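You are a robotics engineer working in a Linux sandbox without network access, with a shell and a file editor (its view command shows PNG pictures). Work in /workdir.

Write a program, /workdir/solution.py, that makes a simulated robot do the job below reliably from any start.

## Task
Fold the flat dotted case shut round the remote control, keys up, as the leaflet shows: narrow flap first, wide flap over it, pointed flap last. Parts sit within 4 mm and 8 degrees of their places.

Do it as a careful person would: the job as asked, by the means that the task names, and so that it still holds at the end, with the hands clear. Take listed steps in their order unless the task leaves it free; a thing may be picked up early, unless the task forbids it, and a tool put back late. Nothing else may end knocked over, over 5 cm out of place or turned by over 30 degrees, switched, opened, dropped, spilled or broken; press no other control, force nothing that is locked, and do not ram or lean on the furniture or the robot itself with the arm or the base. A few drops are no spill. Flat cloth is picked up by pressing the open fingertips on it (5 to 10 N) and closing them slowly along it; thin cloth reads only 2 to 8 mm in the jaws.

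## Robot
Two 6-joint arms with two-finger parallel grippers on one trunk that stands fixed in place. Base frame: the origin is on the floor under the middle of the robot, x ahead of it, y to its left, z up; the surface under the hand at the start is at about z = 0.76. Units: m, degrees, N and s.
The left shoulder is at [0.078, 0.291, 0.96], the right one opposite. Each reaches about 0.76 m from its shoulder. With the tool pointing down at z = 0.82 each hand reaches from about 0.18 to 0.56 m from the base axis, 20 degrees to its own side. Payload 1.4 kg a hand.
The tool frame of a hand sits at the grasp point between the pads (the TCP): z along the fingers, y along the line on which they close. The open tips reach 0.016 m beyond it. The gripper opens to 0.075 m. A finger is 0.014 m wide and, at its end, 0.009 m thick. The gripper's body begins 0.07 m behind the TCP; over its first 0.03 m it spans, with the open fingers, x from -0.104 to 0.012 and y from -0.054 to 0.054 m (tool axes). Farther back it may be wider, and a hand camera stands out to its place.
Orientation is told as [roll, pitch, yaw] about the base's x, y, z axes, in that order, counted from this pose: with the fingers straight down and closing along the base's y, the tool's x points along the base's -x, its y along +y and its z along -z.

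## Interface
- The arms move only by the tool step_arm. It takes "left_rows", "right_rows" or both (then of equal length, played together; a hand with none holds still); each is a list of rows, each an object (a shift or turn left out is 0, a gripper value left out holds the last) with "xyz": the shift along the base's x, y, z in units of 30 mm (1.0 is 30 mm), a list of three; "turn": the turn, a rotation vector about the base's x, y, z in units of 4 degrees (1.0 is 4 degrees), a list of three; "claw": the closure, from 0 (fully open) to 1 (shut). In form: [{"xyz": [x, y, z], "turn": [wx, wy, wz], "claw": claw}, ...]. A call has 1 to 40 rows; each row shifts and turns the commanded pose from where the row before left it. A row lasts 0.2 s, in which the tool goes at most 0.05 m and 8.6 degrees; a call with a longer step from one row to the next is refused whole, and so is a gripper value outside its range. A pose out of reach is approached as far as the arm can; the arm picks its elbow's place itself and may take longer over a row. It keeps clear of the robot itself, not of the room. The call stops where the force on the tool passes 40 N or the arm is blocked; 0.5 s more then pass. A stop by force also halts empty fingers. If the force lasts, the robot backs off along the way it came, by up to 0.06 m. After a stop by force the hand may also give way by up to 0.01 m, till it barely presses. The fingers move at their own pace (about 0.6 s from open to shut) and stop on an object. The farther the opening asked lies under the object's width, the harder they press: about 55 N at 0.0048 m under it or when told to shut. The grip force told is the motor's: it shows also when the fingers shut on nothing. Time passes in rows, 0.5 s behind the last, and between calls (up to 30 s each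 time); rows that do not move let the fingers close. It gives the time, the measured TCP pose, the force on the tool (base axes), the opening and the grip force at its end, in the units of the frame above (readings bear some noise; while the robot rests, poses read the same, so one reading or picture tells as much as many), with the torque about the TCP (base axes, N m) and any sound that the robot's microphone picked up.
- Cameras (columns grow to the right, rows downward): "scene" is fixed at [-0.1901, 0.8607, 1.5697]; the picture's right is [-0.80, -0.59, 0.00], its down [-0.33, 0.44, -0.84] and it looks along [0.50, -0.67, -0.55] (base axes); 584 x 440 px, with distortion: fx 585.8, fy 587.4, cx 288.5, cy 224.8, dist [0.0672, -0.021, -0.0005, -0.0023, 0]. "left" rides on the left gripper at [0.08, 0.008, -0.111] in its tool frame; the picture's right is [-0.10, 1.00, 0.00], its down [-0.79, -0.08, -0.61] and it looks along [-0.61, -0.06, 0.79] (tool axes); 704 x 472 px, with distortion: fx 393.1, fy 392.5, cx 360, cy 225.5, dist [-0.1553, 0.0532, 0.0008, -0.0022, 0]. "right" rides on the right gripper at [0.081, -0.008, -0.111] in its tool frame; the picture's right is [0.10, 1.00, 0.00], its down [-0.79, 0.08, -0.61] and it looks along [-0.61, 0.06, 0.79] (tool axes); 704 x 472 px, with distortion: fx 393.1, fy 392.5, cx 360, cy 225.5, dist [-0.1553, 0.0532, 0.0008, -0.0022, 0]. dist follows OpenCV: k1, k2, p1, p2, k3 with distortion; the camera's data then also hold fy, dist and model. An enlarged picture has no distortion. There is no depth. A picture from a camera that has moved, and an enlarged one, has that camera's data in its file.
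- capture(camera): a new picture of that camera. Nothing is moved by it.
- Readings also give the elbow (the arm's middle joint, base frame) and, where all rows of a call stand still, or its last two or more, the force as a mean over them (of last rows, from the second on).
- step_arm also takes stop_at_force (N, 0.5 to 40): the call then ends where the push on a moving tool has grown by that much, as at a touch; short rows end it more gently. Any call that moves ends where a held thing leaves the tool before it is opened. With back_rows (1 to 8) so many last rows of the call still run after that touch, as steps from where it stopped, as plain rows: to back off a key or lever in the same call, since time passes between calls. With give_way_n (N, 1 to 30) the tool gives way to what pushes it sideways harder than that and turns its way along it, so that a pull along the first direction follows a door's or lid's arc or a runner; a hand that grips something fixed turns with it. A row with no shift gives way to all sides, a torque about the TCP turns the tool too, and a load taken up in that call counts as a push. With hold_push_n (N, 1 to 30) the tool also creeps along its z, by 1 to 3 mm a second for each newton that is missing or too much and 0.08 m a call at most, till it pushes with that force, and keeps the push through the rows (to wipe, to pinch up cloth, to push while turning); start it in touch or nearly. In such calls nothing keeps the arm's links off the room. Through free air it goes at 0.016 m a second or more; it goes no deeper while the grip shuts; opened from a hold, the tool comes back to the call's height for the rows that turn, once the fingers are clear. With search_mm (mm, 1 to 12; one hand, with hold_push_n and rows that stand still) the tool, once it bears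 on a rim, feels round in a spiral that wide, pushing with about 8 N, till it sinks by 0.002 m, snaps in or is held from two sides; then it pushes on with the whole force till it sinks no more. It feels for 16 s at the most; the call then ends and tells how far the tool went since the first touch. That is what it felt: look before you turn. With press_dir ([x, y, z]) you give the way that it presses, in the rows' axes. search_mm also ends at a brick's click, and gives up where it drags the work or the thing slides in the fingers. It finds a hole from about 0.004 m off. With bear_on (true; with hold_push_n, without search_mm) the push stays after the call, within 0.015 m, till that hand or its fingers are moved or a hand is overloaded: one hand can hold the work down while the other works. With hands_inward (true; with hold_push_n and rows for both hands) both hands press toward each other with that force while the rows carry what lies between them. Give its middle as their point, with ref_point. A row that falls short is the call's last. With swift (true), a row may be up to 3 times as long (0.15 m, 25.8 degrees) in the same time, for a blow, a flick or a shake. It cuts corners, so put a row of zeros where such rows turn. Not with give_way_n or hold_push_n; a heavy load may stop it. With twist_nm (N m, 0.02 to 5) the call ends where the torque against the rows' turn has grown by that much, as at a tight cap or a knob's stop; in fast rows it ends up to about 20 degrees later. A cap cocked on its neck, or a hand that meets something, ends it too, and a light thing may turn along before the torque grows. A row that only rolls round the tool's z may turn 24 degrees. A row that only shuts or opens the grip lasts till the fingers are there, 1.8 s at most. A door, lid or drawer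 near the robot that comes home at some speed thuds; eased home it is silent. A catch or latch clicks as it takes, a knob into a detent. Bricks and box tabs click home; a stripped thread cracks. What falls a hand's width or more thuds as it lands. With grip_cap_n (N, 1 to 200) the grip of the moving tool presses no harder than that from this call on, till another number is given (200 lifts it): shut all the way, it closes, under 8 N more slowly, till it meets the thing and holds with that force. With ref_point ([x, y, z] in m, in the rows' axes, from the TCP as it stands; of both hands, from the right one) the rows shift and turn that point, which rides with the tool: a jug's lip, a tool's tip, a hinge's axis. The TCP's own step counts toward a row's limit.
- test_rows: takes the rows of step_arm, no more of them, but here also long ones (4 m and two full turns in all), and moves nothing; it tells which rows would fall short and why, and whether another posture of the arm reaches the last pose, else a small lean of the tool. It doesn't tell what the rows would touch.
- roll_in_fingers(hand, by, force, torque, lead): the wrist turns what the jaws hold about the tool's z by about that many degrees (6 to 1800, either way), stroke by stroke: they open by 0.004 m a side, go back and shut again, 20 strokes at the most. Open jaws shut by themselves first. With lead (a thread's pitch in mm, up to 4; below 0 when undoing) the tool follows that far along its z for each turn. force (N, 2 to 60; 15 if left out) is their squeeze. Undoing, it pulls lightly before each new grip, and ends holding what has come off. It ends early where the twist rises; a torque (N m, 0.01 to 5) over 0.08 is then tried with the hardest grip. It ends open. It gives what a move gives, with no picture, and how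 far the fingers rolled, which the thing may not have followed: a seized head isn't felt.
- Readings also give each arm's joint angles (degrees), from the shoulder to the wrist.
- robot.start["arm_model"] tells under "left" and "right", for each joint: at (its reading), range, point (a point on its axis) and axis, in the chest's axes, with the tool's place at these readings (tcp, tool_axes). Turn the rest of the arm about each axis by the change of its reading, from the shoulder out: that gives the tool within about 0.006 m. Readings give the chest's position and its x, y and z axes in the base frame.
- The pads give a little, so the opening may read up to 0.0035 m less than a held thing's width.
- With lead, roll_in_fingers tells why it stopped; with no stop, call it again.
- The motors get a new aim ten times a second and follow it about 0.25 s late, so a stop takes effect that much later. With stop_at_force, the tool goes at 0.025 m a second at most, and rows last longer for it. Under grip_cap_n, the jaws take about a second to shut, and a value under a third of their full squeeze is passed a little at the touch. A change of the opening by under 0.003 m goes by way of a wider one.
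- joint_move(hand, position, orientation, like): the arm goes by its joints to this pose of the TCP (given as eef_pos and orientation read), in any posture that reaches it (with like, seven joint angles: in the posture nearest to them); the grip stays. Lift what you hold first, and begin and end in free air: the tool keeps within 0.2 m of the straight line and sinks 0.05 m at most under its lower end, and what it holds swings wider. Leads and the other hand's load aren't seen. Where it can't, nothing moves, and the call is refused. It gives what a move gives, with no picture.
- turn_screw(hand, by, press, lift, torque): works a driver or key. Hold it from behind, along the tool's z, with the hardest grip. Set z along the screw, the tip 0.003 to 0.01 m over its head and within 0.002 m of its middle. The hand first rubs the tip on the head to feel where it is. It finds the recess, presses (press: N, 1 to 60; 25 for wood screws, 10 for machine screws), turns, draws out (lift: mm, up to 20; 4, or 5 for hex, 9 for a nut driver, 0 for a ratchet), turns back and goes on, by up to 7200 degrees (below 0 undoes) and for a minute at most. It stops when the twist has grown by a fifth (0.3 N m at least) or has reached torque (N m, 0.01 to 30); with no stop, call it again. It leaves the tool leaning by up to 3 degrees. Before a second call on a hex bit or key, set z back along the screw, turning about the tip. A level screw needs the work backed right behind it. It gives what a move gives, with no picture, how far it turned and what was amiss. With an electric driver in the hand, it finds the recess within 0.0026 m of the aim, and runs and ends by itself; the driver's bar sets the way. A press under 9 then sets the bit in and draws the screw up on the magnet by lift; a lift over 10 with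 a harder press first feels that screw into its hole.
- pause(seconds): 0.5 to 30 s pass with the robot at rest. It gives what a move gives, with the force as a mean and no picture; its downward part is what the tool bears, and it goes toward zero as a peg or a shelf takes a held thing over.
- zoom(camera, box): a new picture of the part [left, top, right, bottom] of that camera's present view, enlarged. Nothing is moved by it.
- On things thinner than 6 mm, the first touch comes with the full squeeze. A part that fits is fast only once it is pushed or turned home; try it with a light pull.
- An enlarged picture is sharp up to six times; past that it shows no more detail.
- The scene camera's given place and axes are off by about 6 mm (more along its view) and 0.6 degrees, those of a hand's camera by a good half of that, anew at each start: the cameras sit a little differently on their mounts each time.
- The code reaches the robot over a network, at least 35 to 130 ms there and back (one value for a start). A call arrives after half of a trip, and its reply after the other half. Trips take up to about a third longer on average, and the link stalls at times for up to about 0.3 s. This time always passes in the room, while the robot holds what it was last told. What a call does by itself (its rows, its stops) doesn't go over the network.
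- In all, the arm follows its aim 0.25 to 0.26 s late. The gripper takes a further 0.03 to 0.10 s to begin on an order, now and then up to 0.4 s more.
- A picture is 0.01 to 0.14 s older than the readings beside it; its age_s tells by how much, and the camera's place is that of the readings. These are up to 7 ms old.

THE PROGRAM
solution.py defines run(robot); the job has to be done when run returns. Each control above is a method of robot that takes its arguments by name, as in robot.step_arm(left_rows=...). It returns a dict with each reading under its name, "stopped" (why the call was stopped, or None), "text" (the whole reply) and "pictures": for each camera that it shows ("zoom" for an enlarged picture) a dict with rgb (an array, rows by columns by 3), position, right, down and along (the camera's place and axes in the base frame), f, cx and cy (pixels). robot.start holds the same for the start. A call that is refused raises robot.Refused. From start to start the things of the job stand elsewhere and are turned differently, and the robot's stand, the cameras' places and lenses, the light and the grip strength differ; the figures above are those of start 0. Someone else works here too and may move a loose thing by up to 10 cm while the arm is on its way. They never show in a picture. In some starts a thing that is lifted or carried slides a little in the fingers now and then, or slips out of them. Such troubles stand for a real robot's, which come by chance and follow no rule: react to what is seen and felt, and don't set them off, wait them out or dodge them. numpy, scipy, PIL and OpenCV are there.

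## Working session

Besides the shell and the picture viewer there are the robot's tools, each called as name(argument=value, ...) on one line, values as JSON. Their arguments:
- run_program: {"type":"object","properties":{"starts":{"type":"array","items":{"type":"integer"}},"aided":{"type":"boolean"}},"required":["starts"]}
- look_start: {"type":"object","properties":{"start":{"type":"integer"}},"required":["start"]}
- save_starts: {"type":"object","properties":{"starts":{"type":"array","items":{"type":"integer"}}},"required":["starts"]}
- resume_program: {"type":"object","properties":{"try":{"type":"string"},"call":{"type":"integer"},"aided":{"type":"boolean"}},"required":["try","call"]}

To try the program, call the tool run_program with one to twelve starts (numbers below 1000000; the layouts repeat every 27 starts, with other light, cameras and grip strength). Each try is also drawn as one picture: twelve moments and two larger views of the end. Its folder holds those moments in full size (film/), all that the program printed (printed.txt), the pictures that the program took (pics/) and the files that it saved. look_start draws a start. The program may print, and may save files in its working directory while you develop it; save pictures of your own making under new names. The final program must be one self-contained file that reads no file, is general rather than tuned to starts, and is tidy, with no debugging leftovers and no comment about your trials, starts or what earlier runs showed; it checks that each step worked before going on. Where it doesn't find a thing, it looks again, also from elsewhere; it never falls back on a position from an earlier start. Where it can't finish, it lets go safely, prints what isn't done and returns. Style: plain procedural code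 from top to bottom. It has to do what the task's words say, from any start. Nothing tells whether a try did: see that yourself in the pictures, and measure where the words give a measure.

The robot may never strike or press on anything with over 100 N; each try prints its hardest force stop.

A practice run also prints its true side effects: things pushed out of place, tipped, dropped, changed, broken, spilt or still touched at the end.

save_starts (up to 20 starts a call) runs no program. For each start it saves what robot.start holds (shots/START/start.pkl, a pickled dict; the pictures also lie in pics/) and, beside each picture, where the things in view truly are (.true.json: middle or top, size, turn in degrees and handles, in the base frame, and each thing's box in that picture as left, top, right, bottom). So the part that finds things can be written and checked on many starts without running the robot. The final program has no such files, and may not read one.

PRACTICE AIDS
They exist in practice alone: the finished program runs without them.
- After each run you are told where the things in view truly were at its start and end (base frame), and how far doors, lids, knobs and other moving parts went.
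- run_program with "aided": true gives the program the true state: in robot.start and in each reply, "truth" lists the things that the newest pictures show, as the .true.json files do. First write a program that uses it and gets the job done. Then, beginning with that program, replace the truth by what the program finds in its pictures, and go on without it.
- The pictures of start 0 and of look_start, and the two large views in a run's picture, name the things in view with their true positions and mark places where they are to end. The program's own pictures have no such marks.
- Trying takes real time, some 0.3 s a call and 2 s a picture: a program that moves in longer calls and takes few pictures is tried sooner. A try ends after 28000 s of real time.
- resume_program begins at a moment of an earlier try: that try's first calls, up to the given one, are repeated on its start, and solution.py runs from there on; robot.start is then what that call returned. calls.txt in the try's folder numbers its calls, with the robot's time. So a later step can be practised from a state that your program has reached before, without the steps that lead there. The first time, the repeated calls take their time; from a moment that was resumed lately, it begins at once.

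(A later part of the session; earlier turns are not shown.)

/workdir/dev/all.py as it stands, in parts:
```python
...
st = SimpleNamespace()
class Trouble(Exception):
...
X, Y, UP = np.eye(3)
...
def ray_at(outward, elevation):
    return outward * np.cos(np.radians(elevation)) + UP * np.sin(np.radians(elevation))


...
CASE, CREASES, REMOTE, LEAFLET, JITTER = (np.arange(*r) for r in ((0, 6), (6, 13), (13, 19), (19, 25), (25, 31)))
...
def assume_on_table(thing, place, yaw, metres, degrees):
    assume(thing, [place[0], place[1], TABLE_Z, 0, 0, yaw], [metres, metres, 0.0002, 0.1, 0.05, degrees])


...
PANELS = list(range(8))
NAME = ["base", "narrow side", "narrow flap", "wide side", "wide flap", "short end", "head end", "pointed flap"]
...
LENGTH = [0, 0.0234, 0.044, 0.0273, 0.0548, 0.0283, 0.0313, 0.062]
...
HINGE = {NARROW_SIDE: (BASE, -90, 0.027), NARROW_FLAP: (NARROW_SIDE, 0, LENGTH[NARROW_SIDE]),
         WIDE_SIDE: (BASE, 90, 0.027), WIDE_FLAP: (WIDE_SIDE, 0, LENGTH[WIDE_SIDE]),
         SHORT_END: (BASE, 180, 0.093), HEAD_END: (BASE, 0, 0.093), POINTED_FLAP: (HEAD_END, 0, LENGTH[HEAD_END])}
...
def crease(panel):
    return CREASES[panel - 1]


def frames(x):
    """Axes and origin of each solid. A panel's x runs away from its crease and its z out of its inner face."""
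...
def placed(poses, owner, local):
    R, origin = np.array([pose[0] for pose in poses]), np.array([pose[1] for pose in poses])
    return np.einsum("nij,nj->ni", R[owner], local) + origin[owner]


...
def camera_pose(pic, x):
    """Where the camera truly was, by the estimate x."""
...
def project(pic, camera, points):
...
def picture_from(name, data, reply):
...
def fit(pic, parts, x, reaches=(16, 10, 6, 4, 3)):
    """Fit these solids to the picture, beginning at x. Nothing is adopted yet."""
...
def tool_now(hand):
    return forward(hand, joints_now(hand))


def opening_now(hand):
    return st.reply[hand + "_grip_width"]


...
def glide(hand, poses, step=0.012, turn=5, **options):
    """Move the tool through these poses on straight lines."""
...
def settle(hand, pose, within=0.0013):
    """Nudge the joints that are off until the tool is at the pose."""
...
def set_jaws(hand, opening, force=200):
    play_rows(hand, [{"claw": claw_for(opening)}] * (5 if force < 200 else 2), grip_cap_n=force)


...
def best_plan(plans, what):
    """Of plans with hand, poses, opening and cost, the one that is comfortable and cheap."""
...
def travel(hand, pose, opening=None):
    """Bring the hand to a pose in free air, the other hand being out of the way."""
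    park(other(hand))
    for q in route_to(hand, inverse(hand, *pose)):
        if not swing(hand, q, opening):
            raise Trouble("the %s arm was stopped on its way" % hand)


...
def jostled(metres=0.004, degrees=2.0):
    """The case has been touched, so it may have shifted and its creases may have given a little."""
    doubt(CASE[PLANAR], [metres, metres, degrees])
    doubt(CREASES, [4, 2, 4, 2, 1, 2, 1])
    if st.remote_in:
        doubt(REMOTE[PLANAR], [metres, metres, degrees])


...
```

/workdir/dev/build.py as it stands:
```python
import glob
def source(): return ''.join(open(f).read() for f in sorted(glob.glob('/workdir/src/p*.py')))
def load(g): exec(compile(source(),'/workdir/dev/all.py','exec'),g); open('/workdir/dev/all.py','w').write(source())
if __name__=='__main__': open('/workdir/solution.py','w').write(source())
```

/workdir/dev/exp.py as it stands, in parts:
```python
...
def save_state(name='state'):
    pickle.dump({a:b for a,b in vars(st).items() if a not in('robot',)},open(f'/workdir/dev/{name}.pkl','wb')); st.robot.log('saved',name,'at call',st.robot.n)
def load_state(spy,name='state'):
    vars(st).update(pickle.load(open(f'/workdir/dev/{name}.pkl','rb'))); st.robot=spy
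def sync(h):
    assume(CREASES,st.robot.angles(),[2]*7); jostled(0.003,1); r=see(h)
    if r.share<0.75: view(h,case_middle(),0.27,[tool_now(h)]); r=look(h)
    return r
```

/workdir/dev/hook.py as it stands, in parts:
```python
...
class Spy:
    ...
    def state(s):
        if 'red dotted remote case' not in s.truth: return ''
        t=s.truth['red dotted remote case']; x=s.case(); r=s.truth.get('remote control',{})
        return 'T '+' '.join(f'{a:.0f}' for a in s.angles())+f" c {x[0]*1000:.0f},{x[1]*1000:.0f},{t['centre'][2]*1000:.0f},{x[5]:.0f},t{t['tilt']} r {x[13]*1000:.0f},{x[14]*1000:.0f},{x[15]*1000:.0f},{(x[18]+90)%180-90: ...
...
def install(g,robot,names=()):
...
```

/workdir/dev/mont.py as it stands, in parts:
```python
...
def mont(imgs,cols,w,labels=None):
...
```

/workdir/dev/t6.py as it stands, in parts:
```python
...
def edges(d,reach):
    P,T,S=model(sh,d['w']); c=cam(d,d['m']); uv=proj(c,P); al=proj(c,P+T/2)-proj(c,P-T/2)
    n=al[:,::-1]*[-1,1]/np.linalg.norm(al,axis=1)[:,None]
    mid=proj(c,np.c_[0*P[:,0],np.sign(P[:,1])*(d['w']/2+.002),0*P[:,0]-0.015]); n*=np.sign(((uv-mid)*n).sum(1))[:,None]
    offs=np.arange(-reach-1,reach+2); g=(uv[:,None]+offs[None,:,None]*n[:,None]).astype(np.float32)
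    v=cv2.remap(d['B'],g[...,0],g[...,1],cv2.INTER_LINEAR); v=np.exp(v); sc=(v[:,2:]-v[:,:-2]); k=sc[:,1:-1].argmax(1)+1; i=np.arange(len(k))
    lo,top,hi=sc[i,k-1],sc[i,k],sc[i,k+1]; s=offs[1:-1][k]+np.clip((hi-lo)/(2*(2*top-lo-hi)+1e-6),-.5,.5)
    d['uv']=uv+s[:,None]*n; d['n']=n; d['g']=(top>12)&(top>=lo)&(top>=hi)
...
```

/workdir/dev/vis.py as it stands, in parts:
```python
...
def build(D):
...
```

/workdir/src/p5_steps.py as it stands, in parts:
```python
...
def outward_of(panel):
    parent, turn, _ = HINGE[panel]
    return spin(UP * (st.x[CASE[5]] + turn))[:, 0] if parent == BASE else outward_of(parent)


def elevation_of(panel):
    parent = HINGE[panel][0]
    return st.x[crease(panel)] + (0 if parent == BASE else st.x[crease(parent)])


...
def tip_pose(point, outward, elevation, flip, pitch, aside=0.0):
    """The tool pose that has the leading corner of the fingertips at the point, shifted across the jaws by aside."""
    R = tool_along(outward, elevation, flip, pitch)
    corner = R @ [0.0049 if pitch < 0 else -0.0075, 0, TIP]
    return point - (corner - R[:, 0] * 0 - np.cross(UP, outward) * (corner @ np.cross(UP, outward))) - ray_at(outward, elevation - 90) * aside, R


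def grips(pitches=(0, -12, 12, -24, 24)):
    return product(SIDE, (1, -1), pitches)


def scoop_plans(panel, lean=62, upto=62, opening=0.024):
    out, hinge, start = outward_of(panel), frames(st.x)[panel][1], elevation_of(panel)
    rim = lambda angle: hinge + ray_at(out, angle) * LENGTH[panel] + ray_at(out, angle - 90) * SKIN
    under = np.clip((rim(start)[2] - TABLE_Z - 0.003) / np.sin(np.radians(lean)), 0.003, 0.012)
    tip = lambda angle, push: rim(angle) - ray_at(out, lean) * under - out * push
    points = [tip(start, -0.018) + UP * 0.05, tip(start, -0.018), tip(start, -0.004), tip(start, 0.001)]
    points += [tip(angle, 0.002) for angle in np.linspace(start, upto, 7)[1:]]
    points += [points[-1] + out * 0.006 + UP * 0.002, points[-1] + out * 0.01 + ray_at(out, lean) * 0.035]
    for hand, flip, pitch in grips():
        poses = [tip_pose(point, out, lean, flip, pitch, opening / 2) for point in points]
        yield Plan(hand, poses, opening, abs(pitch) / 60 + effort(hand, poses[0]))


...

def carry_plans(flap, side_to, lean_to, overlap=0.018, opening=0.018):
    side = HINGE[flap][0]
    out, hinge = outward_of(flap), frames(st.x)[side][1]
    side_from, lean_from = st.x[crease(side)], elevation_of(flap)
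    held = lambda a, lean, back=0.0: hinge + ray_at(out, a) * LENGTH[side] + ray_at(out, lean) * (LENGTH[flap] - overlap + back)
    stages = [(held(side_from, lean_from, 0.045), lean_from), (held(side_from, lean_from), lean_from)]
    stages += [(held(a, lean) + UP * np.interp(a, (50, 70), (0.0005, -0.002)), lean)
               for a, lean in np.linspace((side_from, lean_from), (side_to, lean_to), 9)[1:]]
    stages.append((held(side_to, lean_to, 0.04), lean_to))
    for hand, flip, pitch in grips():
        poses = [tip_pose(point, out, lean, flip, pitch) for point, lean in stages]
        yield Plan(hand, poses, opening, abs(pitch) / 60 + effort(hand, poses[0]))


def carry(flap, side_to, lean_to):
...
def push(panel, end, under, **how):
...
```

```bash
cd /workdir && python3 - <<'EOF'
s=open('src/p5_steps.py').read()
a=s.index('def carry_plans'); b=s.index('    for hand, flip, pitch in grips():\n        poses = [tip_pose(point, out, lean, flip, pitch) for point, lean in stages]')
s=s[:a]+'''def strokes(side, lean, side_to, lean_to, low=70, high=110):
    """Corners of a path of side angle and flap elevation on which only one of the two creases turns at a time."""
    path = [(side, lean)]
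    while abs(side_to - side) > 0.1:
        turn = np.clip(side_to - side, low - high, high - low)
        lean = np.clip(lean, low - min(turn, 0), high - max(turn, 0))
        path += [(side, lean), (side + turn, lean + turn)]
        side, lean = path[-1]
    return path + [(side_to, lean_to)]


def carry_plans(flap, side_to, lean_to, overlap=0.018, opening=0.018):
    side = HINGE[flap][0]
    out, hinge = outward_of(flap), frames(st.x)[side][1]
    held = lambda a, lean, back=0.0: hinge + ray_at(out, a) * LENGTH[side] + ray_at(out, lean) * (LENGTH[flap] - overlap + back)
    corners = np.array(strokes(st.x[crease(side)], elevation_of(flap), side_to, lean_to))
    stages = [(held(*corners[0], 0.045), corners[0, 1]), (held(*corners[0]), corners[0, 1])]
    stages += [(held(a, lean), lean) for start, end in zip(corners, corners[1:])
               for a, lean in np.linspace(start, end, int(abs(end - start).max() / 10 + 1.99))[1:]]
    stages.append((held(side_to, lean_to, 0.04), lean_to))
'''+s[b:]
open('src/p5_steps.py','w').write(s)
EOF
cat > solution.py <<'EOF'
import sys,pickle; sys.path.insert(0,'/workdir/dev')
import build,hook
build.load(globals()); exec(open('/workdir/dev/exp.py').read())
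def chk(c):
    if not c: raise Trouble('check')
def run(robot):
    spy=hook.install(globals(),robot,['push','squeeze','carry','scoop'])
    load_state(spy,'state'); spy.verbose=1; A=spy.angles
    assume_on_table(LEAFLET,[0.735,-0.08],-40,0.005,1); st.present.append(LEAFLET_BODY)
    sync('right')
    sync(push(NARROW_FLAP,72,0.010))
    sync(carry(NARROW_FLAP,90,105))
    sync(push(WIDE_FLAP,72,0.010))
    sync(carry(WIDE_FLAP,90,95))
    chk(A()[0]>76 and A()[2]>76)
    save_state('state2')
    sync(push(NARROW_FLAP,182,0.014,bite=0))
    sync(push(WIDE_FLAP,183,0.016,bite=0))
    save_state('state3')
    sync(push(SHORT_END,90,0.005,bite=0.003,last=0.002))
    sync(push(POINTED_FLAP,80,0.012,turns=(1,-1)))
    save_state('state4')
    sync(carry(POINTED_FLAP,90,105))
    sync(push(HEAD_END,90,0.006,bite=0.002,last=0.002))
    sync(push(POINTED_FLAP,184,0.022,bite=0))
EOF
```

```text
(no output)
```

resume_program(try="runs/016_start23", call=60, aided=true)

```text
start 23: the program crashed; ended at 237 s after 46 calls; force stops 0; side effects: none; picture: runs/021_start23/film.png
truly, at the start (base frame, m): red dotted remote case middle [0.462, 0.016, 0.762], turned -120.0 degrees; remote control middle [0.442, -0.285, 0.769], turned -177.0 degrees; remote case pointed flap middle [0.389, -0.11, 0.78], turned to 14.0 degrees (shut 90.0, open 0.0); remote case head end middle [0.408, -0.078, 0.765], turned to 13.5 degrees (shut 90.0, open 0.0); remote case narrow flap middle [0.402, 0.051, 0.777], turned to 13.9 degrees (shut 90.0, open 0.0); remote case narrow side middle [0.429, 0.035, 0.764], turned to 13.1 degrees (shut 90.0, open 0.0); remote case wide side middle [0.497, -0.005, 0.765], turned to 12.7 degrees (shut 90.0, open 0.0); remote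 case wide flap middle [0.53, -0.024, 0.78], turned to 13.9 degrees (shut 90.0, open 0.0); remote case short end middle [0.516, 0.108, 0.765], turned to 14.0 degrees (shut 90.0, open 0.0); yellow striped lining middle [0.07, -0.464, 0.78]; pressing board middle [0.069, -0.458, 0.768], turned -135.0 degrees
truly, at the end (base frame, m): red dotted remote case middle [0.401, -0.054, 0.762], turned -140.0 degrees; remote control middle [0.4, -0.055, 0.772], turned -50.0 degrees; remote case wide flap middle [0.423, -0.08, 0.815], turned to 26.0 degrees (shut 90.0, open 0.0); remote case head end middle [0.319, -0.124, 0.764], turned to 9.4 degrees (shut 90.0, open 0.0); remote case narrow flap middle [0.382, -0.031, 0.804], turned to 38.8 degrees (shut 90.0, open 0.0); remote case pointed flap middle [0.289, -0.149, 0.776], turned to 12.9 degrees (shut 90.0, open 0.0); remote case wide side middle [0.422, -0.078, 0.775], turned to 69.5 degrees (shut 90.0, open 0.0); remote case narrow side middle [0.381, -0.03, 0.772], turned to 66.3 degrees (shut 90.0, open 0.0); remote case short end middle [0.483, 0.015, 0.765], turned to 13.8 degrees (shut 90.0, open 0.0); leaflet middle [0.734, -0.079, 0.893], turned -130.0 degrees; red dotted remote cover middle [0.361, -0.571, 0.831]
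truly, parts that move: remote case pointed flap turns from 90 (shut) to 0 (open) degrees: 14 at the start, 12.9 to 14 on the way, 12.9 at the end; remote case head end turns from 90 (shut) to 0 (open) degrees: 13.5 at the start, 9.4 to 13.5 on the way, 9.4 at the end; remote case narrow flap turns from 90 (shut) to 0 (open) degrees: 13.9 at the start, 13.9 to 63.6 on the way, 38.8 at the end; remote case narrow side turns from 90 (shut) to 0 (open) degrees: 13.1 at the start, 5.4 to 66.4 on the way, 66.3 at the end; remote case wide side turns from 90 (shut) to 0 (open) degrees: 12.7 at the start, -0 to 69.5 on the way, 69.5 at the end; remote case wide flap turns from 90 (shut) to 0 (open) degrees: 13.9 at the start, 12.7 to 68.3 on the way, 26 at the end; remote case short end turns from 90 (shut) to 0 (open) degrees: 14 at the start, 13.8 to 14 on the way, 13.8 at the end; needle bar slides from -1 (shut) to 28 (open) mm: 0 at the start, 0 to 0 on the way, 0 at the end
Traceback (most recent call last):
  File "solution.py", line 15, in run
    chk(A()[0]>76 and A()[2]>76)
    ~~~^^^^^^^^^^^^^^^^^^^^^^^^^
  File "solution.py", line 5, in chk
    if not c: raise Trouble('check')
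              ^^^^^^^^^^^^^^^^^^^^^^
<run_path>.Trouble: check
```

```bash
cd /workdir && dev/C
```

```text
/workdir/runs/021_start23
  #1 r 2 T 7 14 7 14 14 11 14 c 402,-57,762,-140,t0 r 2,-1,4,0,t0 F [1. 0. 0.] w 75.0
#2 look r 0.95 n176 E 7 14 7 15 14 11 14 c 407,-49,-139 r 0.6,-1.6,3.1,0.2
#2 > push 2 72 0.01 
   plan fold the narrow flap: right ease 1.13 cost 0.17 q [ 60.  47.  74.  62.  99. -71.]
#4 look r 0.86 n69 E 8 13 6 15 14 11 14 c 405,-48,-139 r 0.6,-1.5,3.1,0.1
  #9 r 16 T 7 63 7 14 14 11 14 c 402,-57,762,-140,t0 r 1,0,4,0,t0 F [-1.  1.  0.] w 0.1
  #10 r 9 T 7 64 7 14 14 11 14 c 402,-57,762,-140,t0 r 1,0,4,0,t0 F [ 1.  1. -0.] w 0.1
#12 look r 0.87 n188 E 8 62 6 15 14 10 13 c 406,-49,-139 r 0.8,-1.4,3.2,-0.0
#12 > carry 2 90 105 
   plan raise the narrow flap: right ease 1.85 cost 0.36 q [ 54.  42.  79.  51. 112.  10.]
  #18 r 5 T 5 64 6 14 14 11 14 c 402,-57,762,-140,t0 r 1,-1,4,0,t0 F [-0.  0.  1.] w 2.9
  #19 r 40 T 42 37 2 14 14 10 13 c 403,-58,762,-140,t0 r 2,-1,4,0,t0 F [-2.  0.  0.] w 2.9
  #20 r 20 T 66 39 -0 13 14 10 13 c 408,-65,762,-140,t0 r 1,-1,4,0,t0 F [1. 1. 0.] w 2.9
#24 look r 0.78 n160 E 67 38 0 12 14 10 13 c 412,-57,-139 r 0.0,-4.7,3.2,-2.9
#24 > push 4 72 0.01 
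   plan fold the wide flap: right ease 0.20 cost 0.81 q [  5.  37. 101.  22.  65.  61.]
#28 look r 0.94 n50 E 67 38 -0 13 14 10 13 c 412,-57,-139 r 0.1,-4.7,3.2,-2.8
  #33 r 23 T 66 39 -0 68 14 10 13 c 407,-63,762,-140,t0 r 1,0,4,0,t0 F [ 2.  0. -1.] w 0.0
#36 look r 0.78 n108 E 67 38 1 68 14 9 14 c 410,-55,-139 r 0.9,1.1,3.3,0.2
#36 > carry 4 90 95 
   plan raise the wide flap: right ease 0.95 cost 0.36 q [ 16.  51.  61.  65.  65. -22.]
  #40 r 5 T 66 39 -0 68 14 10 13 c 408,-63,762,-140,t0 r 2,-1,4,0,t0 F [-1. -1.  0.] w 2.7
  #41 r 40 T 66 39 37 43 14 10 13 c 408,-61,762,-140,t1 r 2,-1,4,0,t1 F [ 2. -0. -0.] w 2.7
  #42 r 30 T 66 39 70 26 14 9 13 c 401,-54,762,-140,t0 r 1,0,4,0,t0 F [-1. -0. -1.] w 2.7
#46 look r 0.76 n178 E 67 38 69 27 14 9 13 c 405,-46,-139 r 1.3,9.2,3.3,-0.6
```

```bash
cd /workdir && cat > solution.py <<'EOF'
import sys,pickle; sys.path.insert(0,'/workdir/dev')
import build,hook
build.load(globals()); exec(open('/workdir/dev/exp.py').read())
def chk(c):
    if not c: raise Trouble('check')
def carry2(flap, side_to, lean_to, force, overlap):
    plan = best_plan(carry_plans(flap, side_to, lean_to, overlap), "raise the " + NAME[flap])
    hand = plan.hand
    travel(hand, plan.poses[0], plan.opening)
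    glide(hand, plan.poses[1:2], step=0.008)
    settle(hand, plan.poses[1])
    set_jaws(hand, 0, force)
    out=outward_of(flap); A=st.robot.angles; st.robot.verbose=0
    for pose in plan.poses[2:-1]:
        glide(hand, [pose], step=0.004, turn=3, free=False)
        z=-tool_now(hand)[1][:,2]; zp=-pose[1][:,2]; a=A(); i=flap-1
        st.robot.log('   tool %.1f/%.1f flap el %.1f'%(np.degrees(np.arctan2(zp[2],zp@out)),np.degrees(np.arctan2(z[2],z@out)),a[i]+a[i-1]),((tool_now(hand)[0]-pose[0])@np.c_[out,UP]*1000),st.robot.state(),np.array(st.reply[hand+'_force']),opening_now(hand))
    set_jaws(hand, 0.014); st.robot.verbose=1
    glide(hand, plan.poses[-1:], step=0.008)
    jostled()
    return hand
def run(robot):
    spy=hook.install(globals(),robot,['push','squeeze','carry','scoop'])
    load_state(spy,'state'); spy.verbose=1; A=spy.angles
    assume_on_table(LEAFLET,[0.735,-0.08],-40,0.005,1); st.present.append(LEAFLET_BODY)
    sync('right')
    sync(push(NARROW_FLAP,72,0.010))
    sync(carry2(NARROW_FLAP,90,105,40,0.025))
    sync(push(WIDE_FLAP,72,0.010))
    sync(carry2(WIDE_FLAP,90,95,10,0.018))
    save_state('state2')
    sync(push(NARROW_SIDE,92,0.005,bite=0.001,last=0.001))
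    sync(push(WIDE_SIDE,92,0.005,bite=0.001,last=0.001))
EOF
```

```text
(no output)
```

resume_program(try="runs/016_start23", call=60, aided=true)

```text
start 23: the program ran to its end; ended at 287 s after 94 calls; force stops 0; side effects: none; picture: runs/022_start23/film.png
truly, at the start (base frame, m): red dotted remote case middle [0.462, 0.016, 0.762], turned -120.0 degrees; remote control middle [0.442, -0.285, 0.769], turned -177.0 degrees; remote case pointed flap middle [0.389, -0.11, 0.78], turned to 14.0 degrees (shut 90.0, open 0.0); remote case head end middle [0.408, -0.078, 0.765], turned to 13.5 degrees (shut 90.0, open 0.0); remote case narrow flap middle [0.402, 0.051, 0.777], turned to 13.9 degrees (shut 90.0, open 0.0); remote case narrow side middle [0.429, 0.035, 0.764], turned to 13.1 degrees (shut 90.0, open 0.0); remote case wide side middle [0.497, -0.005, 0.765], turned to 12.7 degrees (shut 90.0, open 0.0); remote case wide flap middle [0.53, -0.024, 0.78], turned to 13.9 degrees (shut 90.0, open 0.0); remote case short end middle [0.516, 0.108, 0.765], turned to 14.0 degrees (shut 90.0, open 0.0); yellow striped lining middle [0.07, -0.464, 0.78]; pressing board middle [0.069, -0.458, 0.768], turned -135.0 degrees
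truly, at the end (base frame, m): red dotted remote case middle [0.397, -0.051, 0.762], turned -140.0 degrees; remote control middle [0.395, -0.052, 0.772], turned -50.0 degrees; remote case wide flap middle [0.403, -0.058, 0.812], turned to 29.4 degrees (shut 90.0, open 0.0); remote case narrow flap middle [0.389, -0.042, 0.802], turned to 36.8 degrees (shut 90.0, open 0.0); remote case head end middle [0.313, -0.12, 0.764], turned to 8.5 degrees (shut 90.0, open 0.0); remote case pointed flap middle [0.284, -0.145, 0.775], turned to 12.6 degrees (shut 90.0, open 0.0); remote case wide side middle [0.413, -0.071, 0.775], turned to 94.4 degrees (shut 90.0, open 0.0); remote case narrow side middle [0.38, -0.03, 0.773], turned to 92.7 degrees (shut 90.0, open 0.0); remote case short end middle [0.478, 0.018, 0.765], turned to 13.7 degrees (shut 90.0, open 0.0); leaflet middle [0.734, -0.079, 0.893], turned -130.0 degrees
truly, parts that move: remote case pointed flap turns from 90 (shut) to 0 (open) degrees: 14 at the start, 12.6 to 14 on the way, 12.6 at the end; remote case head end turns from 90 (shut) to 0 (open) degrees: 13.5 at the start, 8.5 to 13.5 on the way, 8.5 at the end; remote case narrow flap turns from 90 (shut) to 0 (open) degrees: 13.9 at the start, 13.9 to 76.1 on the way, 36.8 at the end; remote case narrow side turns from 90 (shut) to 0 (open) degrees: 13.1 at the start, 0 to 92.8 on the way, 92.7 at the end; remote case wide side turns from 90 (shut) to 0 (open) degrees: 12.7 at the start, -0 to 94.4 on the way, 94.4 at the end; remote case wide flap turns from 90 (shut) to 0 (open) degrees: 13.9 at the start, 12.8 to 79.4 on the way, 29.4 at the end; remote case short end turns from 90 (shut) to 0 (open) degrees: 14 at the start, 13.7 to 14 on the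 way, 13.7 at the end; needle bar slides from -1 (shut) to 28 (open) mm: 0 at the start, 0 to 0 on the way, 0 at the end
```

```bash
cd /workdir && dev/C
```

```text
/workdir/runs/022_start23
  #1 r 2 T 7 14 7 14 14 11 14 c 402,-57,762,-140,t0 r 2,-1,4,0,t0 F [0. 0. 0.] w 75.0
#2 look r 0.93 n174 E 7 14 7 15 13 11 14 c 407,-49,-139 r 0.6,-1.6,3.1,0.2
#2 > push 2 72 0.01 
   plan fold the narrow flap: right ease 1.13 cost 0.17 q [ 60.  47.  74.  62.  99. -71.]
#4 look r 0.78 n62 E 8 13 6 15 13 11 14 c 405,-48,-139 r 0.6,-1.5,3.1,0.1
  #9 r 16 T 7 62 6 14 14 11 14 c 403,-57,762,-141,t0 r 2,-0,4,0,t0 F [0. 1. 0.] w 0.1
#12 look r 0.86 n185 E 8 60 5 15 14 11 13 c 406,-49,-139 r 0.8,-1.4,3.2,-0.0
   plan raise the narrow flap: right ease 1.95 cost 0.36 q [ 55.  43.  79.  50. 114.  10.]
  #20 r 5 T 2 67 6 14 14 11 14 c 402,-56,762,-141,t0 r 1,0,4,0,t0 F [0. 0. 0.] w 2.6
   tool 70.0/69.9 flap el 69.5 [-0.1487 -0.8084] T 0 70 6 14 14 11 14 c 402,-56,762,-141,t0 r 1,0,4,0,t0 [ 0.8  1.7 -0.8] 0.0026
   tool 80.0/79.9 flap el 79.7 [ 0.3135 -2.1615] T 6 74 5 14 14 11 14 c 403,-56,762,-141,t0 r 2,-0,4,0,t0 [ 1.   0.4 -0.4] 0.0026
   tool 90.0/90.0 flap el 87.9 [ 1.435  -1.1656] T 12 76 5 14 14 11 13 c 403,-56,763,-140,t2 r 1,0,5,-1,t2 [ 0.5  1.  -0.7] 0.0026
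   tool 100.0/100.1 flap el 98.1 [ 1.0329 -1.4147] T 22 76 5 14 14 10 13 c 403,-57,763,-141,t2 r 1,0,5,0,t2 [ 0.2 -0.6 -0.1] 0.0026
   tool 110.0/109.9 flap el 107.2 [ 0.0916 -0.1416] T 32 76 5 14 14 10 13 c 404,-58,763,-141,t2 r 2,1,5,0,t2 [-1.  -0.2  0.2] 0.0026
   tool 100.0/100.1 flap el 98.9 [ 0.5758 -1.6939] T 32 67 4 14 14 10 13 c 404,-61,762,-141,t1 r 1,0,4,0,t1 [ 0.  -0.2 -1.5] 0.0026
   tool 90.0/90.0 flap el 89.5 [ 0.5699 -2.4779] T 32 58 4 14 14 10 13 c 405,-61,762,-141,t0 r 2,-1,4,0,t0 [-1.3 -1.2 -0.2] 0.0026
   tool 80.0/80.6 flap el 79.6 [ 0.1683 -1.7485] T 32 48 3 14 14 10 13 c 405,-60,762,-141,t1 r 2,-0,4,0,t1 [-0.2 -0.3 -1.2] 0.0026
   tool 70.0/70.5 flap el 68.6 [1.2762 0.0538] T 32 36 3 13 14 10 13 c 404,-60,763,-141,t2 r 1,-1,5,0,t2 [-1.  -0.9 -1.6] 0.0026
   tool 80.0/80.3 flap el 79.4 [ 0.7235 -0.6439] T 42 38 3 13 14 10 13 c 404,-59,762,-141,t1 r 1,0,4,0,t1 [ 1.1  0.5 -1. ] 0.0026
   tool 90.0/90.5 flap el 90.1 [ 1.3322 -0.929 ] T 50 40 3 13 14 10 13 c 404,-59,762,-141,t0 r 1,0,4,0,t0 [ 0.3  0.3 -1.5] 0.0026
   tool 100.0/100.1 flap el 99.0 [1.0343 0.2608] T 60 40 2 13 14 10 13 c 405,-60,762,-141,t1 r 1,0,5,0,t1 [ 0.   0.9 -0.5] 0.0026
   tool 110.0/109.9 flap el 109.7 [1.3832 0.1387] T 68 41 2 13 14 10 13 c 405,-61,762,-141,t0 r 1,0,4,0,t0 [-2.2 -0.7 -0.6] 0.0026
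   tool 108.0/108.6 flap el 108.3 [1.6407 0.5698] T 69 39 2 13 14 10 13 c 406,-62,762,-141,t0 r 1,-1,4,0,t0 [-0.4 -0.5 -1.6] 0.0026
   tool 110.0/109.9 flap el 108.6 [-0.1363  1.6882] T 70 39 1 13 14 10 13 c 407,-61,762,-141,t1 r 2,-0,4,0,t1 [-0.5  0.3 -0.1] 0.0026
   tool 105.0/105.5 flap el 105.2 [0.9101 0.3959] T 69 36 -0 13 14 10 13 c 408,-63,762,-141,t0 r 1,-1,4,0,t0 [ 1.5  1.6 -0.6] 0.0026
  #38 r 7 T 69 36 -0 13 14 10 13 c 408,-63,762,-141,t0 r 1,-1,4,0,t0 F [-1. -1. -1.] w 13.5
#40 look r 0.81 n166 E 70 35 0 12 13 10 13 c 412,-55,-140 r 0.1,-4.5,3.2,-2.8
#40 > push 4 72 0.01 
   plan fold the wide flap: right ease 0.14 cost 0.69 q [ 13.  34.  98.  24.  69. -21.]
#42 look r 0.75 n113 E 69 36 -0 13 14 10 13 c 412,-55,-139 r 0.1,-4.4,3.2,-2.8
  #47 r 22 T 69 36 -0 71 14 10 13 c 406,-60,762,-141,t0 r 1,0,4,0,t0 F [ 1. -1. -1.] w 0.0
  #48 r 11 T 69 36 0 71 14 10 13 c 406,-60,762,-141,t0 r 1,0,4,0,t0 F [ 1. -0. -1.] w 0.0
#50 look r 0.77 n179 E 70 35 0 71 13 9 13 c 409,-51,-139 r 0.8,-1.6,3.2,0.1
   plan raise the wide flap: right ease 1.20 cost 0.32 q [ 18.  48.  65.  62.  68. -20.]
  #54 r 5 T 69 36 -0 72 14 9 13 c 406,-60,762,-140,t0 r 1,0,4,-1,t0 F [-0.  0.  0.] w 2.6
   tool 70.0/70.6 flap el 70.9 [1.3253 0.883 ] T 69 36 -0 71 14 9 13 c 406,-60,762,-140,t0 r 2,-1,4,0,t0 [-1.2 -0.8  0.3] 0.0026
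   tool 80.0/80.1 flap el 80.2 [ 1.2885 -1.5438] T 69 36 4 76 14 9 13 c 406,-61,762,-141,t0 r 2,-0,4,0,t0 [ 0.3  0.1 -0.6] 0.0026
   tool 90.0/90.1 flap el 88.9 [ 1.5214 -0.8938] T 69 36 10 78 14 9 13 c 406,-61,763,-141,t2 r 2,-0,5,0,t2 [ 0.7  0.9 -1.4] 0.0026
   tool 100.0/100.2 flap el 98.7 [ 1.1036 -0.8506] T 69 36 19 79 14 9 13 c 405,-60,763,-141,t2 r 2,-1,5,0,t2 [1.4 0.1 0. ] 0.0026
   tool 110.0/110.3 flap el 107.9 [-0.6356 -0.1537] T 69 36 29 79 14 9 13 c 403,-58,763,-141,t2 r 2,-0,5,0,t2 [-0.1 -0.5  0.5] 0.0026
   tool 100.0/100.1 flap el 98.7 [-0.7435  0.0112] T 69 36 32 67 14 9 13 c 402,-57,763,-140,t2 r 2,-1,5,0,t2 [-0.6 -1.  -0.4] 0.0026
   tool 90.0/90.0 flap el 89.6 [-1.0273 -1.1606] T 69 36 32 58 14 9 13 c 402,-57,762,-141,t1 r 2,-1,5,0,t1 [-1.6 -0.7 -0.8] 0.0026
   tool 80.0/80.0 flap el 79.7 [-0.3763 -1.4022] T 69 37 32 47 14 9 13 c 402,-57,762,-140,t1 r 1,0,4,-1,t1 [-0.3 -0.6 -1.1] 0.0026
   tool 70.0/70.2 flap el 69.7 [ 0.3283 -0.7532] T 69 37 32 37 14 9 13 c 403,-58,762,-140,t1 r 2,-1,4,0,t1 [-2.4 -0.3 -0.4] 0.0026
   tool 80.0/80.3 flap el 80.5 [ 0.3188 -1.9218] T 69 37 40 41 14 9 13 c 403,-59,762,-140,t0 r 2,-1,4,-1,t0 [ 0.   1.2 -1.4] 0.0026
   tool 90.0/90.3 flap el 90.6 [ 0.4252 -0.6765] T 69 37 51 40 14 9 13 c 403,-58,762,-140,t0 r 1,0,5,-1,t0 [ 1.5  0.2 -0.8] 0.0026
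   tool 100.0/100.1 flap el 100.1 [ 0.6297 -0.5196] T 69 37 60 40 14 9 13 c 403,-57,762,-141,t0 r 2,-0,4,0,t0 [ 1.   0.2 -0.5] 0.0026
   tool 110.0/109.9 flap el 110.2 [ 0.597  -0.2209] T 69 37 70 40 14 9 13 c 402,-57,762,-140,t0 r 1,0,4,0,t0 [ 0.3 -0.4  1.5] 0.0026
   tool 100.5/100.7 flap el 100.9 [-0.3097 -0.0275] T 69 37 68 32 14 9 13 c 401,-55,762,-140,t0 r 2,-1,4,-1,t0 [ 0.2 -0.9 -1.2] 0.0026
   tool 110.0/109.9 flap el 110.0 [0.3051 0.3792] T 69 37 72 38 14 9 13 c 400,-54,762,-140,t0 r 2,-1,4,0,t0 [-0.4  0.4 -0.1] 0.0026
   tool 102.5/102.7 flap el 102.8 [-0.2354  0.2802] T 69 37 71 32 14 9 13 c 398,-52,762,-141,t0 r 2,-0,4,0,t0 [-0.3  0.3 -1.3] 0.0026
   tool 95.0/95.3 flap el 95.4 [-0.0532 -1.025 ] T 69 37 65 30 14 9 13 c 397,-51,762,-140,t0 r 2,-1,4,0,t0 [-0.3 -0.6 -0.6] 0.0026
  #73 r 8 T 69 37 65 30 14 9 13 c 397,-51,762,-140,t0 r 2,-1,4,0,t0 F [ 1.  0. -0.] w 13.8
#75 look r 0.87 n182 E 69 36 65 31 13 8 13 c 401,-44,-139 r 0.9,-0.8,3.2,0.2
saved state2 at call 75
#75 > push 1 92 0.005 {'bite': 0.001, 'last': 0.001}
   plan fold the narrow side: right ease 1.34 cost 0.18 q [ 54.  43.  80.  60. 100. -77.]
#79 look r 0.90 n101 E 69 37 65 31 13 8 12 c 399,-43,-139 r 1.3,-1.1,3.4,0.2
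  #81 r 6 T 93 37 65 30 14 8 13 c 397,-51,762,-140,t0 r 2,-1,4,0,t0 F [ 0.  1. -0.] w 0.1
#86 look r 0.95 n117 E 93 37 65 30 14 8 12 c 399,-42,-138 r 0.9,-1.3,3.4,-0.4
#86 > push 3 92 0.005 {'bite': 0.001, 'last': 0.001}
   plan fold the wide side: right ease 2.02 cost 0.39 q [ 22.  41.  81.  49.  67. -15.]
#88 look r 0.81 n71 E 93 36 64 31 13 8 12 c 399,-43,-139 r 1.0,-1.5,3.4,-0.3
  #91 r 8 T 93 37 94 30 14 8 13 c 397,-51,762,-140,t0 r 2,-1,4,0,t0 F [ 1. -1. -1.] w 0.0
  #92 r 10 T 93 37 94 29 14 8 13 c 397,-51,762,-140,t0 r 2,-1,4,0,t0 F [1. 0. 0.] w 0.0
#94 look r 0.95 n99 E 91 38 94 29 13 9 13 c 398,-42,-138 r 0.9,-0.1,3.4,-0.5
```

```bash
cd /workdir && python3 - <<'EOF'
s=open('src/p5_steps.py').read()
a=s.index('def strokes'); b=s.index('def carry_plans')
s=s[:a]+'''def strokes(side, lean, side_to, lean_to, low=62, high=112):
    """Corners of a path of side angle and flap elevation on which only one of the two creases turns at a time."""
    half = np.clip(side + high - lean, side, side_to)
    return [(side, lean), (half, lean + half - side), (half, max(low, lean_to - side_to + half)),
            (side_to, max(low + side_to - half, lean_to))]


'''+s[b:]
s=s.replace("stages += [(held(a, lean), lean) for start","stages += [(held(a, lean) + UP * np.interp(a, (40, 65), (0.002, 0)), lean) for start")
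s=s.replace("stages.append((held(side_to, lean_to, 0.04), lean_to))","stages.append((held(*corners[-1], 0.04), corners[-1, 1]))")
open('src/p5_steps.py','w').write(s)
EOF
cat > solution.py <<'EOF'
import sys,pickle; sys.path.insert(0,'/workdir/dev')
import build,hook
build.load(globals()); exec(open('/workdir/dev/exp.py').read())
def chk(c):
    if not c: raise Trouble('check')
def run(robot):
    spy=hook.install(globals(),robot,['push','squeeze','carry','scoop'])
    load_state(spy,'state'); spy.verbose=1; A=spy.angles
    assume_on_table(LEAFLET,[0.735,-0.08],-40,0.005,1); st.present.append(LEAFLET_BODY)
    sync('right')
    sync(push(NARROW_FLAP,68,0.010))
    sync(carry(NARROW_FLAP,82,100))
    sync(push(NARROW_SIDE,90,0.005,bite=0.0))
    sync(push(WIDE_FLAP,68,0.010))
    sync(carry(WIDE_FLAP,82,97))
    sync(push(WIDE_SIDE,90,0.005,bite=0.0))
    chk(A()[0]>76 and A()[2]>76)
    save_state('state2')
    sync(push(NARROW_FLAP,182,0.018,bite=0))
    sync(push(WIDE_FLAP,183,0.016,bite=0))
    save_state('state3')
    sync(push(SHORT_END,90,0.005,bite=0.003,last=0.002))
    sync(push(POINTED_FLAP,75,0.012,turns=(1,-1)))
    save_state('state4')
    sync(carry(POINTED_FLAP,82,105))
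    sync(push(HEAD_END,90,0.006,bite=0.001,last=0.001))
    sync(push(POINTED_FLAP,184,0.022,bite=0))
EOF
```

```text
(no output)
```

resume_program(try="runs/016_start23", call=60, aided=true)

```text
start 23: the program ran to its end; ended at 417 s after 135 calls; force stops 0; side effects: none; picture: runs/023_start23/film.png
truly, at the start (base frame, m): red dotted remote case middle [0.462, 0.016, 0.762], turned -120.0 degrees; remote control middle [0.442, -0.285, 0.769], turned -177.0 degrees; remote case pointed flap middle [0.389, -0.11, 0.78], turned to 14.0 degrees (shut 90.0, open 0.0); remote case head end middle [0.408, -0.078, 0.765], turned to 13.5 degrees (shut 90.0, open 0.0); remote case narrow flap middle [0.402, 0.051, 0.777], turned to 13.9 degrees (shut 90.0, open 0.0); remote case narrow side middle [0.429, 0.035, 0.764], turned to 13.1 degrees (shut 90.0, open 0.0); remote case wide side middle [0.497, -0.005, 0.765], turned to 12.7 degrees (shut 90.0, open 0.0); remote case wide flap middle [0.53, -0.024, 0.78], turned to 13.9 degrees (shut 90.0, open 0.0); remote case short end middle [0.516, 0.108, 0.765], turned to 14.0 degrees (shut 90.0, open 0.0); yellow striped lining middle [0.07, -0.464, 0.78]; pressing board middle [0.069, -0.458, 0.768], turned -135.0 degrees
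truly, at the end (base frame, m): red dotted remote case middle [0.399, -0.067, 0.762], turned -138.0 degrees; remote case pointed flap middle [0.342, -0.118, 0.792], turned to 104.8 degrees (shut 90.0, open 0.0); remote case narrow side middle [0.382, -0.048, 0.773], turned to 97.8 degrees (shut 90.0, open 0.0); remote case narrow flap middle [0.397, -0.066, 0.784], turned to 85.8 degrees (shut 90.0, open 0.0); remote case wide flap middle [0.403, -0.072, 0.788], turned to 104.9 degrees (shut 90.0, open 0.0); remote case head end middle [0.327, -0.132, 0.777], turned to 75.4 degrees (shut 90.0, open 0.0); remote case short end middle [0.468, -0.005, 0.776], turned to 90.3 degrees (shut 90.0, open 0.0); leaflet middle [0.734, -0.079, 0.893], turned -130.0 degrees
truly, parts that move: remote case pointed flap turns from 90 (shut) to 0 (open) degrees: 14 at the start, 12.8 to 105 on the way, 104.8 at the end; remote case head end turns from 90 (shut) to 0 (open) degrees: 13.5 at the start, 8.8 to 87.4 on the way, 75.4 at the end; remote case narrow flap turns from 90 (shut) to 0 (open) degrees: 13.9 at the start, 13.9 to 85.9 on the way, 85.8 at the end; remote case narrow side turns from 90 (shut) to 0 (open) degrees: 13.1 at the start, 4.3 to 97.9 on the way, 97.8 at the end; remote case wide side turns from 90 (shut) to 0 (open) degrees: 12.7 at the start, 0 to 90.3 on the way, 75 at the end; remote case wide flap turns from 90 (shut) to 0 (open) degrees: 13.9 at the start, 12.7 to 105 on the way, 104.9 at the end; remote case short end turns from 90 (shut) to 0 (open) degrees: 14 at the start, 13.8 to 90.8 on the way, 90.3 at the end; needle bar slides from -1 (shut) to 28 (open) mm: 0 at the start, 0 to 0 on the way, 0 at the end
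```

```bash
cd /workdir && dev/C
```

```text
/workdir/runs/023_start23
  #1 r 2 T 7 14 7 14 14 11 14 c 402,-57,762,-140,t0 r 2,-1,4,0,t0 F [-0.  0.  0.] w 75.0
#2 look r 0.94 n173 E 7 14 6 15 14 11 14 c 407,-49,-139 r 0.5,-1.6,3.1,0.1
#2 > push 2 68 0.01 
   plan fold the narrow flap: right ease 1.13 cost 0.17 q [ 60.  47.  74.  62.  99. -71.]
#4 look r 0.75 n61 E 8 13 6 15 14 11 14 c 405,-48,-139 r 0.5,-1.5,3.1,0.1
  #9 r 14 T 7 59 7 14 14 11 14 c 402,-57,762,-140,t0 r 1,0,4,0,t0 F [ 1.  1. -1.] w 0.1
  #10 r 9 T 7 60 7 14 14 11 14 c 402,-57,762,-140,t0 r 1,0,4,0,t0 F [ 0.  0. -0.] w 0.1
#12 look r 0.86 n183 E 8 58 6 15 14 11 13 c 406,-49,-139 r 0.8,-1.4,3.2,-0.0
#12 > carry 2 82 100 
   plan raise the narrow flap: right ease 1.79 cost 0.36 q [ 56.  44.  77.  53. 117.  12.]
  #18 r 5 T 4 61 5 14 14 11 14 c 402,-56,762,-140,t0 r 2,-1,4,0,t0 F [ 1. -1. -0.] w 2.7
  #19 r 40 T 47 27 0 14 14 10 13 c 403,-59,762,-141,t0 r 2,-1,4,0,t0 F [ 1.  2. -1.] w 2.7
  #20 r 12 T 68 32 1 13 14 10 13 c 404,-61,762,-140,t0 r 2,-1,4,0,t0 F [-0. -0. -0.] w 2.7
#24 look r 0.81 n178 E 69 31 1 12 13 10 13 c 408,-53,-139 r 0.8,-1.5,3.2,0.1
#24 > push 1 90 0.005 {'bite': 0.0}
   plan fold the narrow side: right ease 1.39 cost 0.19 q [ 52.  42.  81.  59. 100. -78.]
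#28 look r 0.68 n88 E 69 31 1 12 13 9 13 c 408,-53,-139 r 1.4,-1.5,3.5,0.3
  #31 r 6 T 89 32 1 13 14 10 13 c 404,-61,762,-141,t0 r 2,-0,4,1,t0 F [-1.  1. -0.] w 0.0
  #32 r 10 T 90 32 1 13 14 10 13 c 404,-61,762,-141,t0 r 2,-0,4,1,t0 F [ 0. -0. -1.] w 0.0
#36 look r 0.90 n211 E 91 30 -0 14 14 10 13 c 408,-52,-139 r 1.0,-1.1,3.6,0.0
#36 > push 4 68 0.01 
   plan fold the wide flap: right ease 0.41 cost 0.72 q [ 13.  34.  98.  24.  69. -20.]
#38 look r 0.89 n139 E 90 32 -0 14 14 10 13 c 408,-53,-139 r 1.1,-1.1,3.7,0.0
  #40 r 22 T 90 32 0 68 14 10 13 c 403,-59,762,-141,t0 r 2,-0,4,0,t0 F [ 1.  0. -0.] w 0.0
  #41 r 10 T 90 32 0 69 14 10 13 c 403,-59,762,-141,t0 r 2,-0,4,0,t0 F [-0.  1.  0.] w 0.0
#43 look r 0.78 n160 E 89 32 0 68 13 10 13 c 405,-50,-139 r 1.1,-2.2,3.7,-0.6
#43 > carry 4 82 97 
   plan raise the wide flap: right ease 1.12 cost 0.32 q [ 17.  49.  65.  63.  66. -21.]
  #48 r 40 T 90 32 39 27 14 10 13 c 401,-57,762,-140,t1 r 2,-1,4,0,t1 F [ 1. -0. -0.] w 2.5
  #49 r 15 T 90 32 70 31 14 10 13 c 399,-56,762,-140,t0 r 1,-1,4,0,t0 F [1. 2. 0.] w 2.5
#53 look r 0.94 n151 E 89 32 69 32 14 9 13 c 403,-48,-139 r 1.1,-0.4,3.7,0.2
#53 > push 3 90 0.005 {'bite': 0.0}
   plan fold the wide side: right ease 0.95 cost 0.31 q [20. 48. 71. 65. 81. 69.]
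#57 look r 0.87 n117 E 89 32 69 32 14 9 13 c 402,-48,-139 r 1.3,0.6,3.9,-0.5
  #61 r 6 T 90 32 90 31 14 10 13 c 399,-56,762,-140,t0 r 1,-1,4,0,t0 F [ 1.  1. -0.] w 0.4
#66 look r 0.89 n142 E 92 32 90 31 14 11 14 c 402,-49,-140 r 0.8,-0.2,3.9,-0.1
saved state2 at call 66
#66 > push 2 182 0.018 {'bite': 0}
   plan fold the narrow flap: left ease 1.58 cost 0.24 q [ 51.  35.  82.  52.  90. -89.]
#69 look l 0.88 n56 E 92 29 87 34 13 10 15 c 400,-48,-139 r 3.3,0.5,3.9,-0.4
  #72 l 11 T 98 82 46 89 14 9 13 c 399,-56,762,-140,t0 r 1,-1,4,0,t0 F [-1. -0.  0.] w 0.1
  #73 l 9 T 98 82 45 89 14 9 13 c 399,-56,762,-140,t0 r 1,-1,4,0,t0 F [ 1.  0. -0.] w 0.1
#75 look l 0.84 n136 E 98 81 45 89 14 11 12 c 402,-47,-139 r 5.0,-0.5,3.9,-0.8
#75 > push 4 183 0.016 {'bite': 0}
   plan fold the wide flap: left ease 1.30 cost 0.34 q [ 50.  50.  56.  64.  90. -88.]
#77 look l 0.89 n39 E 97 81 44 90 14 11 12 c 402,-47,-139 r 4.7,-0.4,3.9,-0.7
  #78 l 11 T 98 82 45 94 14 9 13 c 399,-56,762,-140,t0 r 1,-1,4,0,t0 F [ 1. -1.  1.] w 0.0
  #82 l 12 T 98 86 75 105 14 9 13 c 401,-57,762,-141,t0 r 2,-1,4,0,t0 F [-2.  1.  6.] w 0.0
  #83 l 10 T 98 86 75 105 14 9 13 c 401,-57,762,-141,t0 r 2,-0,4,0,t0 F [-0. -0.  0.] w 0.0
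#85 look l 0.88 n87 E 97 85 70 107 14 10 13 c 403,-47,-139 r 5.6,-1.5,3.9,-0.5
saved state3 at call 85
#85 > push 5 90 0.005 {'bite': 0.003, 'last': 0.002}
   plan fold the short end: left ease 1.35 cost 0.48 q [ 27.  63.  43.  64.  75. -20.]
#87 look l 0.84 n67 E 98 84 70 107 14 10 13 c 403,-47,-139 r 6.0,-1.1,3.9,-0.6
  #92 l 20 T 98 86 75 105 91 9 13 c 398,-60,762,-141,t0 r 2,-1,4,0,t0 F [ 1. -1. -0.] w 0.0
#95 look l 0.97 n63 E 98 86 70 105 91 10 13 c 399,-49,-139 r 1.1,-0.6,3.9,-0.1
#95 > push 7 75 0.012 {'turns': (1, -1)}
   plan fold the pointed flap: right ease 1.12 cost 0.71 q [ -1.  13. 139.  36.  55.  40.]
#98 look r 0.93 n90 E 98 85 73 104 91 9 14 c 398,-49,-139 r 1.9,0.1,3.9,0.4
  #101 r 22 T 98 86 75 105 91 9 66 c 400,-58,762,-141,t0 r 2,-0,4,0,t0 F [-1. -0.  0.] w 0.0
#104 look r 0.95 n99 E 97 85 71 105 91 9 66 c 400,-48,-139 r 1.2,-0.5,3.9,1.1
saved state4 at call 104
#104 > carry 7 82 105 
   plan raise the pointed flap: right ease 0.06 cost 0.13 q [ 23.  -4. 137.  32.  85.  73.]
  #109 r 40 T 98 86 75 105 90 60 22 c 398,-60,762,-141,t0 r 2,-0,4,0,t0 F [-2.  0. -1.] w 4.8
  #110 r 11 T 98 86 75 105 90 87 17 c 398,-60,762,-141,t0 r 1,0,4,0,t0 F [-1. -2. -0.] w 4.8
#116 look r 0.88 n90 E 98 86 72 106 91 86 17 c 398,-50,-140 r -1.2,-0.8,3.9,1.6
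#116 > push 6 90 0.006 {'bite': 0.001, 'last': 0.001}
   plan fold the head end: right ease 2.50 cost 0.17 q [ 26.   9. 127.  35.  88.  76.]
  #117 r 9 T 98 86 75 105 90 55 50 c 400,-64,762,-139,t0 r 2,-1,4,0,t0 F [2. 0. 0.] w 0.0
#118 look r 0.31 n22 E 98 86 72 106 91 86 17 c 398,-50,-140 r -1.2,-0.8,3.9,1.6
  #119 r 11 T 98 86 75 105 90 61 105 c 399,-66,762,-138,t0 r 1,0,4,0,t0 F [-0.  1.  3.] w 0.0
  #120 r 2 T 98 86 75 105 90 62 105 c 399,-67,762,-138,t0 r 1,-1,4,0,t0 F [1. 1. 4.] w 0.0
  #123 r 7 T 98 86 75 105 90 68 105 c 399,-67,762,-138,t0 r 2,-1,4,0,t0 F [ 1. -0.  4.] w 0.0
  #124 r 13 T 98 86 75 105 90 59 105 c 399,-67,762,-138,t0 r 2,-1,4,0,t0 F [ 0. -0. -0.] w 0.0
#126 look r 0.75 n77 E 98 86 71 105 91 58 105 c 399,-57,-136 r -6.1,-6.2,3.9,-1.9
#128 look r 0.67 n56 E 99 86 71 105 91 58 105 c 399,-57,-136 r -5.8,-5.8,3.9,-2.6
#128 > push 7 184 0.022 {'bite': 0}
   plan fold the pointed flap: right ease 2.46 cost 0.25 q [ 25.  13. 115.  43.  87.  72.]
#130 look r 0.82 n75 E 99 86 71 105 91 58 105 c 399,-57,-136 r -12.1,-5.3,3.9,-2.2
  #132 r 9 T 98 86 75 105 90 75 105 c 399,-67,762,-138,t0 r 2,-1,4,0,t0 F [-0. -1.  6.] w 0.1
#135 look r 0.85 n79 E 98 86 71 105 91 75 105 c 399,-57,-136 r -11.7,-4.8,3.9,-2.3
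```

```bash
cd /workdir && cat > dev/ld.py <<'EOF'
import sys,pickle,glob; sys.path.insert(0,'/workdir/dev')
import build,data; from mont import mont
build.load(globals())
np.set_printoptions(precision=1,suppress=True,linewidth=200)
def load(f):
    d=pickle.load(open(f,'rb')); vars(st).update(d['st']); st.reply=d['reply']
    pic=picture_from(d['name'],d['pic'],d['reply']); pic.raw=d['pic']['rgb']; pic.truth=d['truth']
    pic.angles=np.array([d['truth'].get('remote case '+n,{}).get('now',np.nan) for n in NAME[1:]])
    return pic
def classes(pic):
    col=np.array([[200,90,0],[200,200,255],[0,0,220],[90,90,90.]])
    return ((pic.likeness@col)*(0.3+0.7*pic.clear[...,None])).astype(np.uint8)
def overlay(pic,r,im=None):
    im=pic.raw[...,::-1].copy() if im is None else im
    if hasattr(r,'edges'):
        uv=project(pic,camera_pose(pic,r.x),placed(frames(r.x),r.edges.owner,r.edges.local))
        for p,h in zip(uv,r.hits): cv2.circle(im,tuple(int(v) for v in p.round()),1 if h else 2,(0,255,0) if h else (0,255,255),-1)
    return im
EOF
cat > /tmp/a.py <<'EOF'
exec(open('/workdir/dev/ld.py').read())
ims=[]
for n in (24,66,75,85,104,116):
    pic=load(f'runs/023_start23/p{n:03d}.pkl'); r=fit(pic,PANELS,st.x); ims+=[overlay(pic,r)[:400,150:600],classes(pic)[:400,150:600]]
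cv2.imwrite('/tmp/m.png',mont(ims,4,450))
EOF
python3 /tmp/a.py
```

```text
(no output)
```

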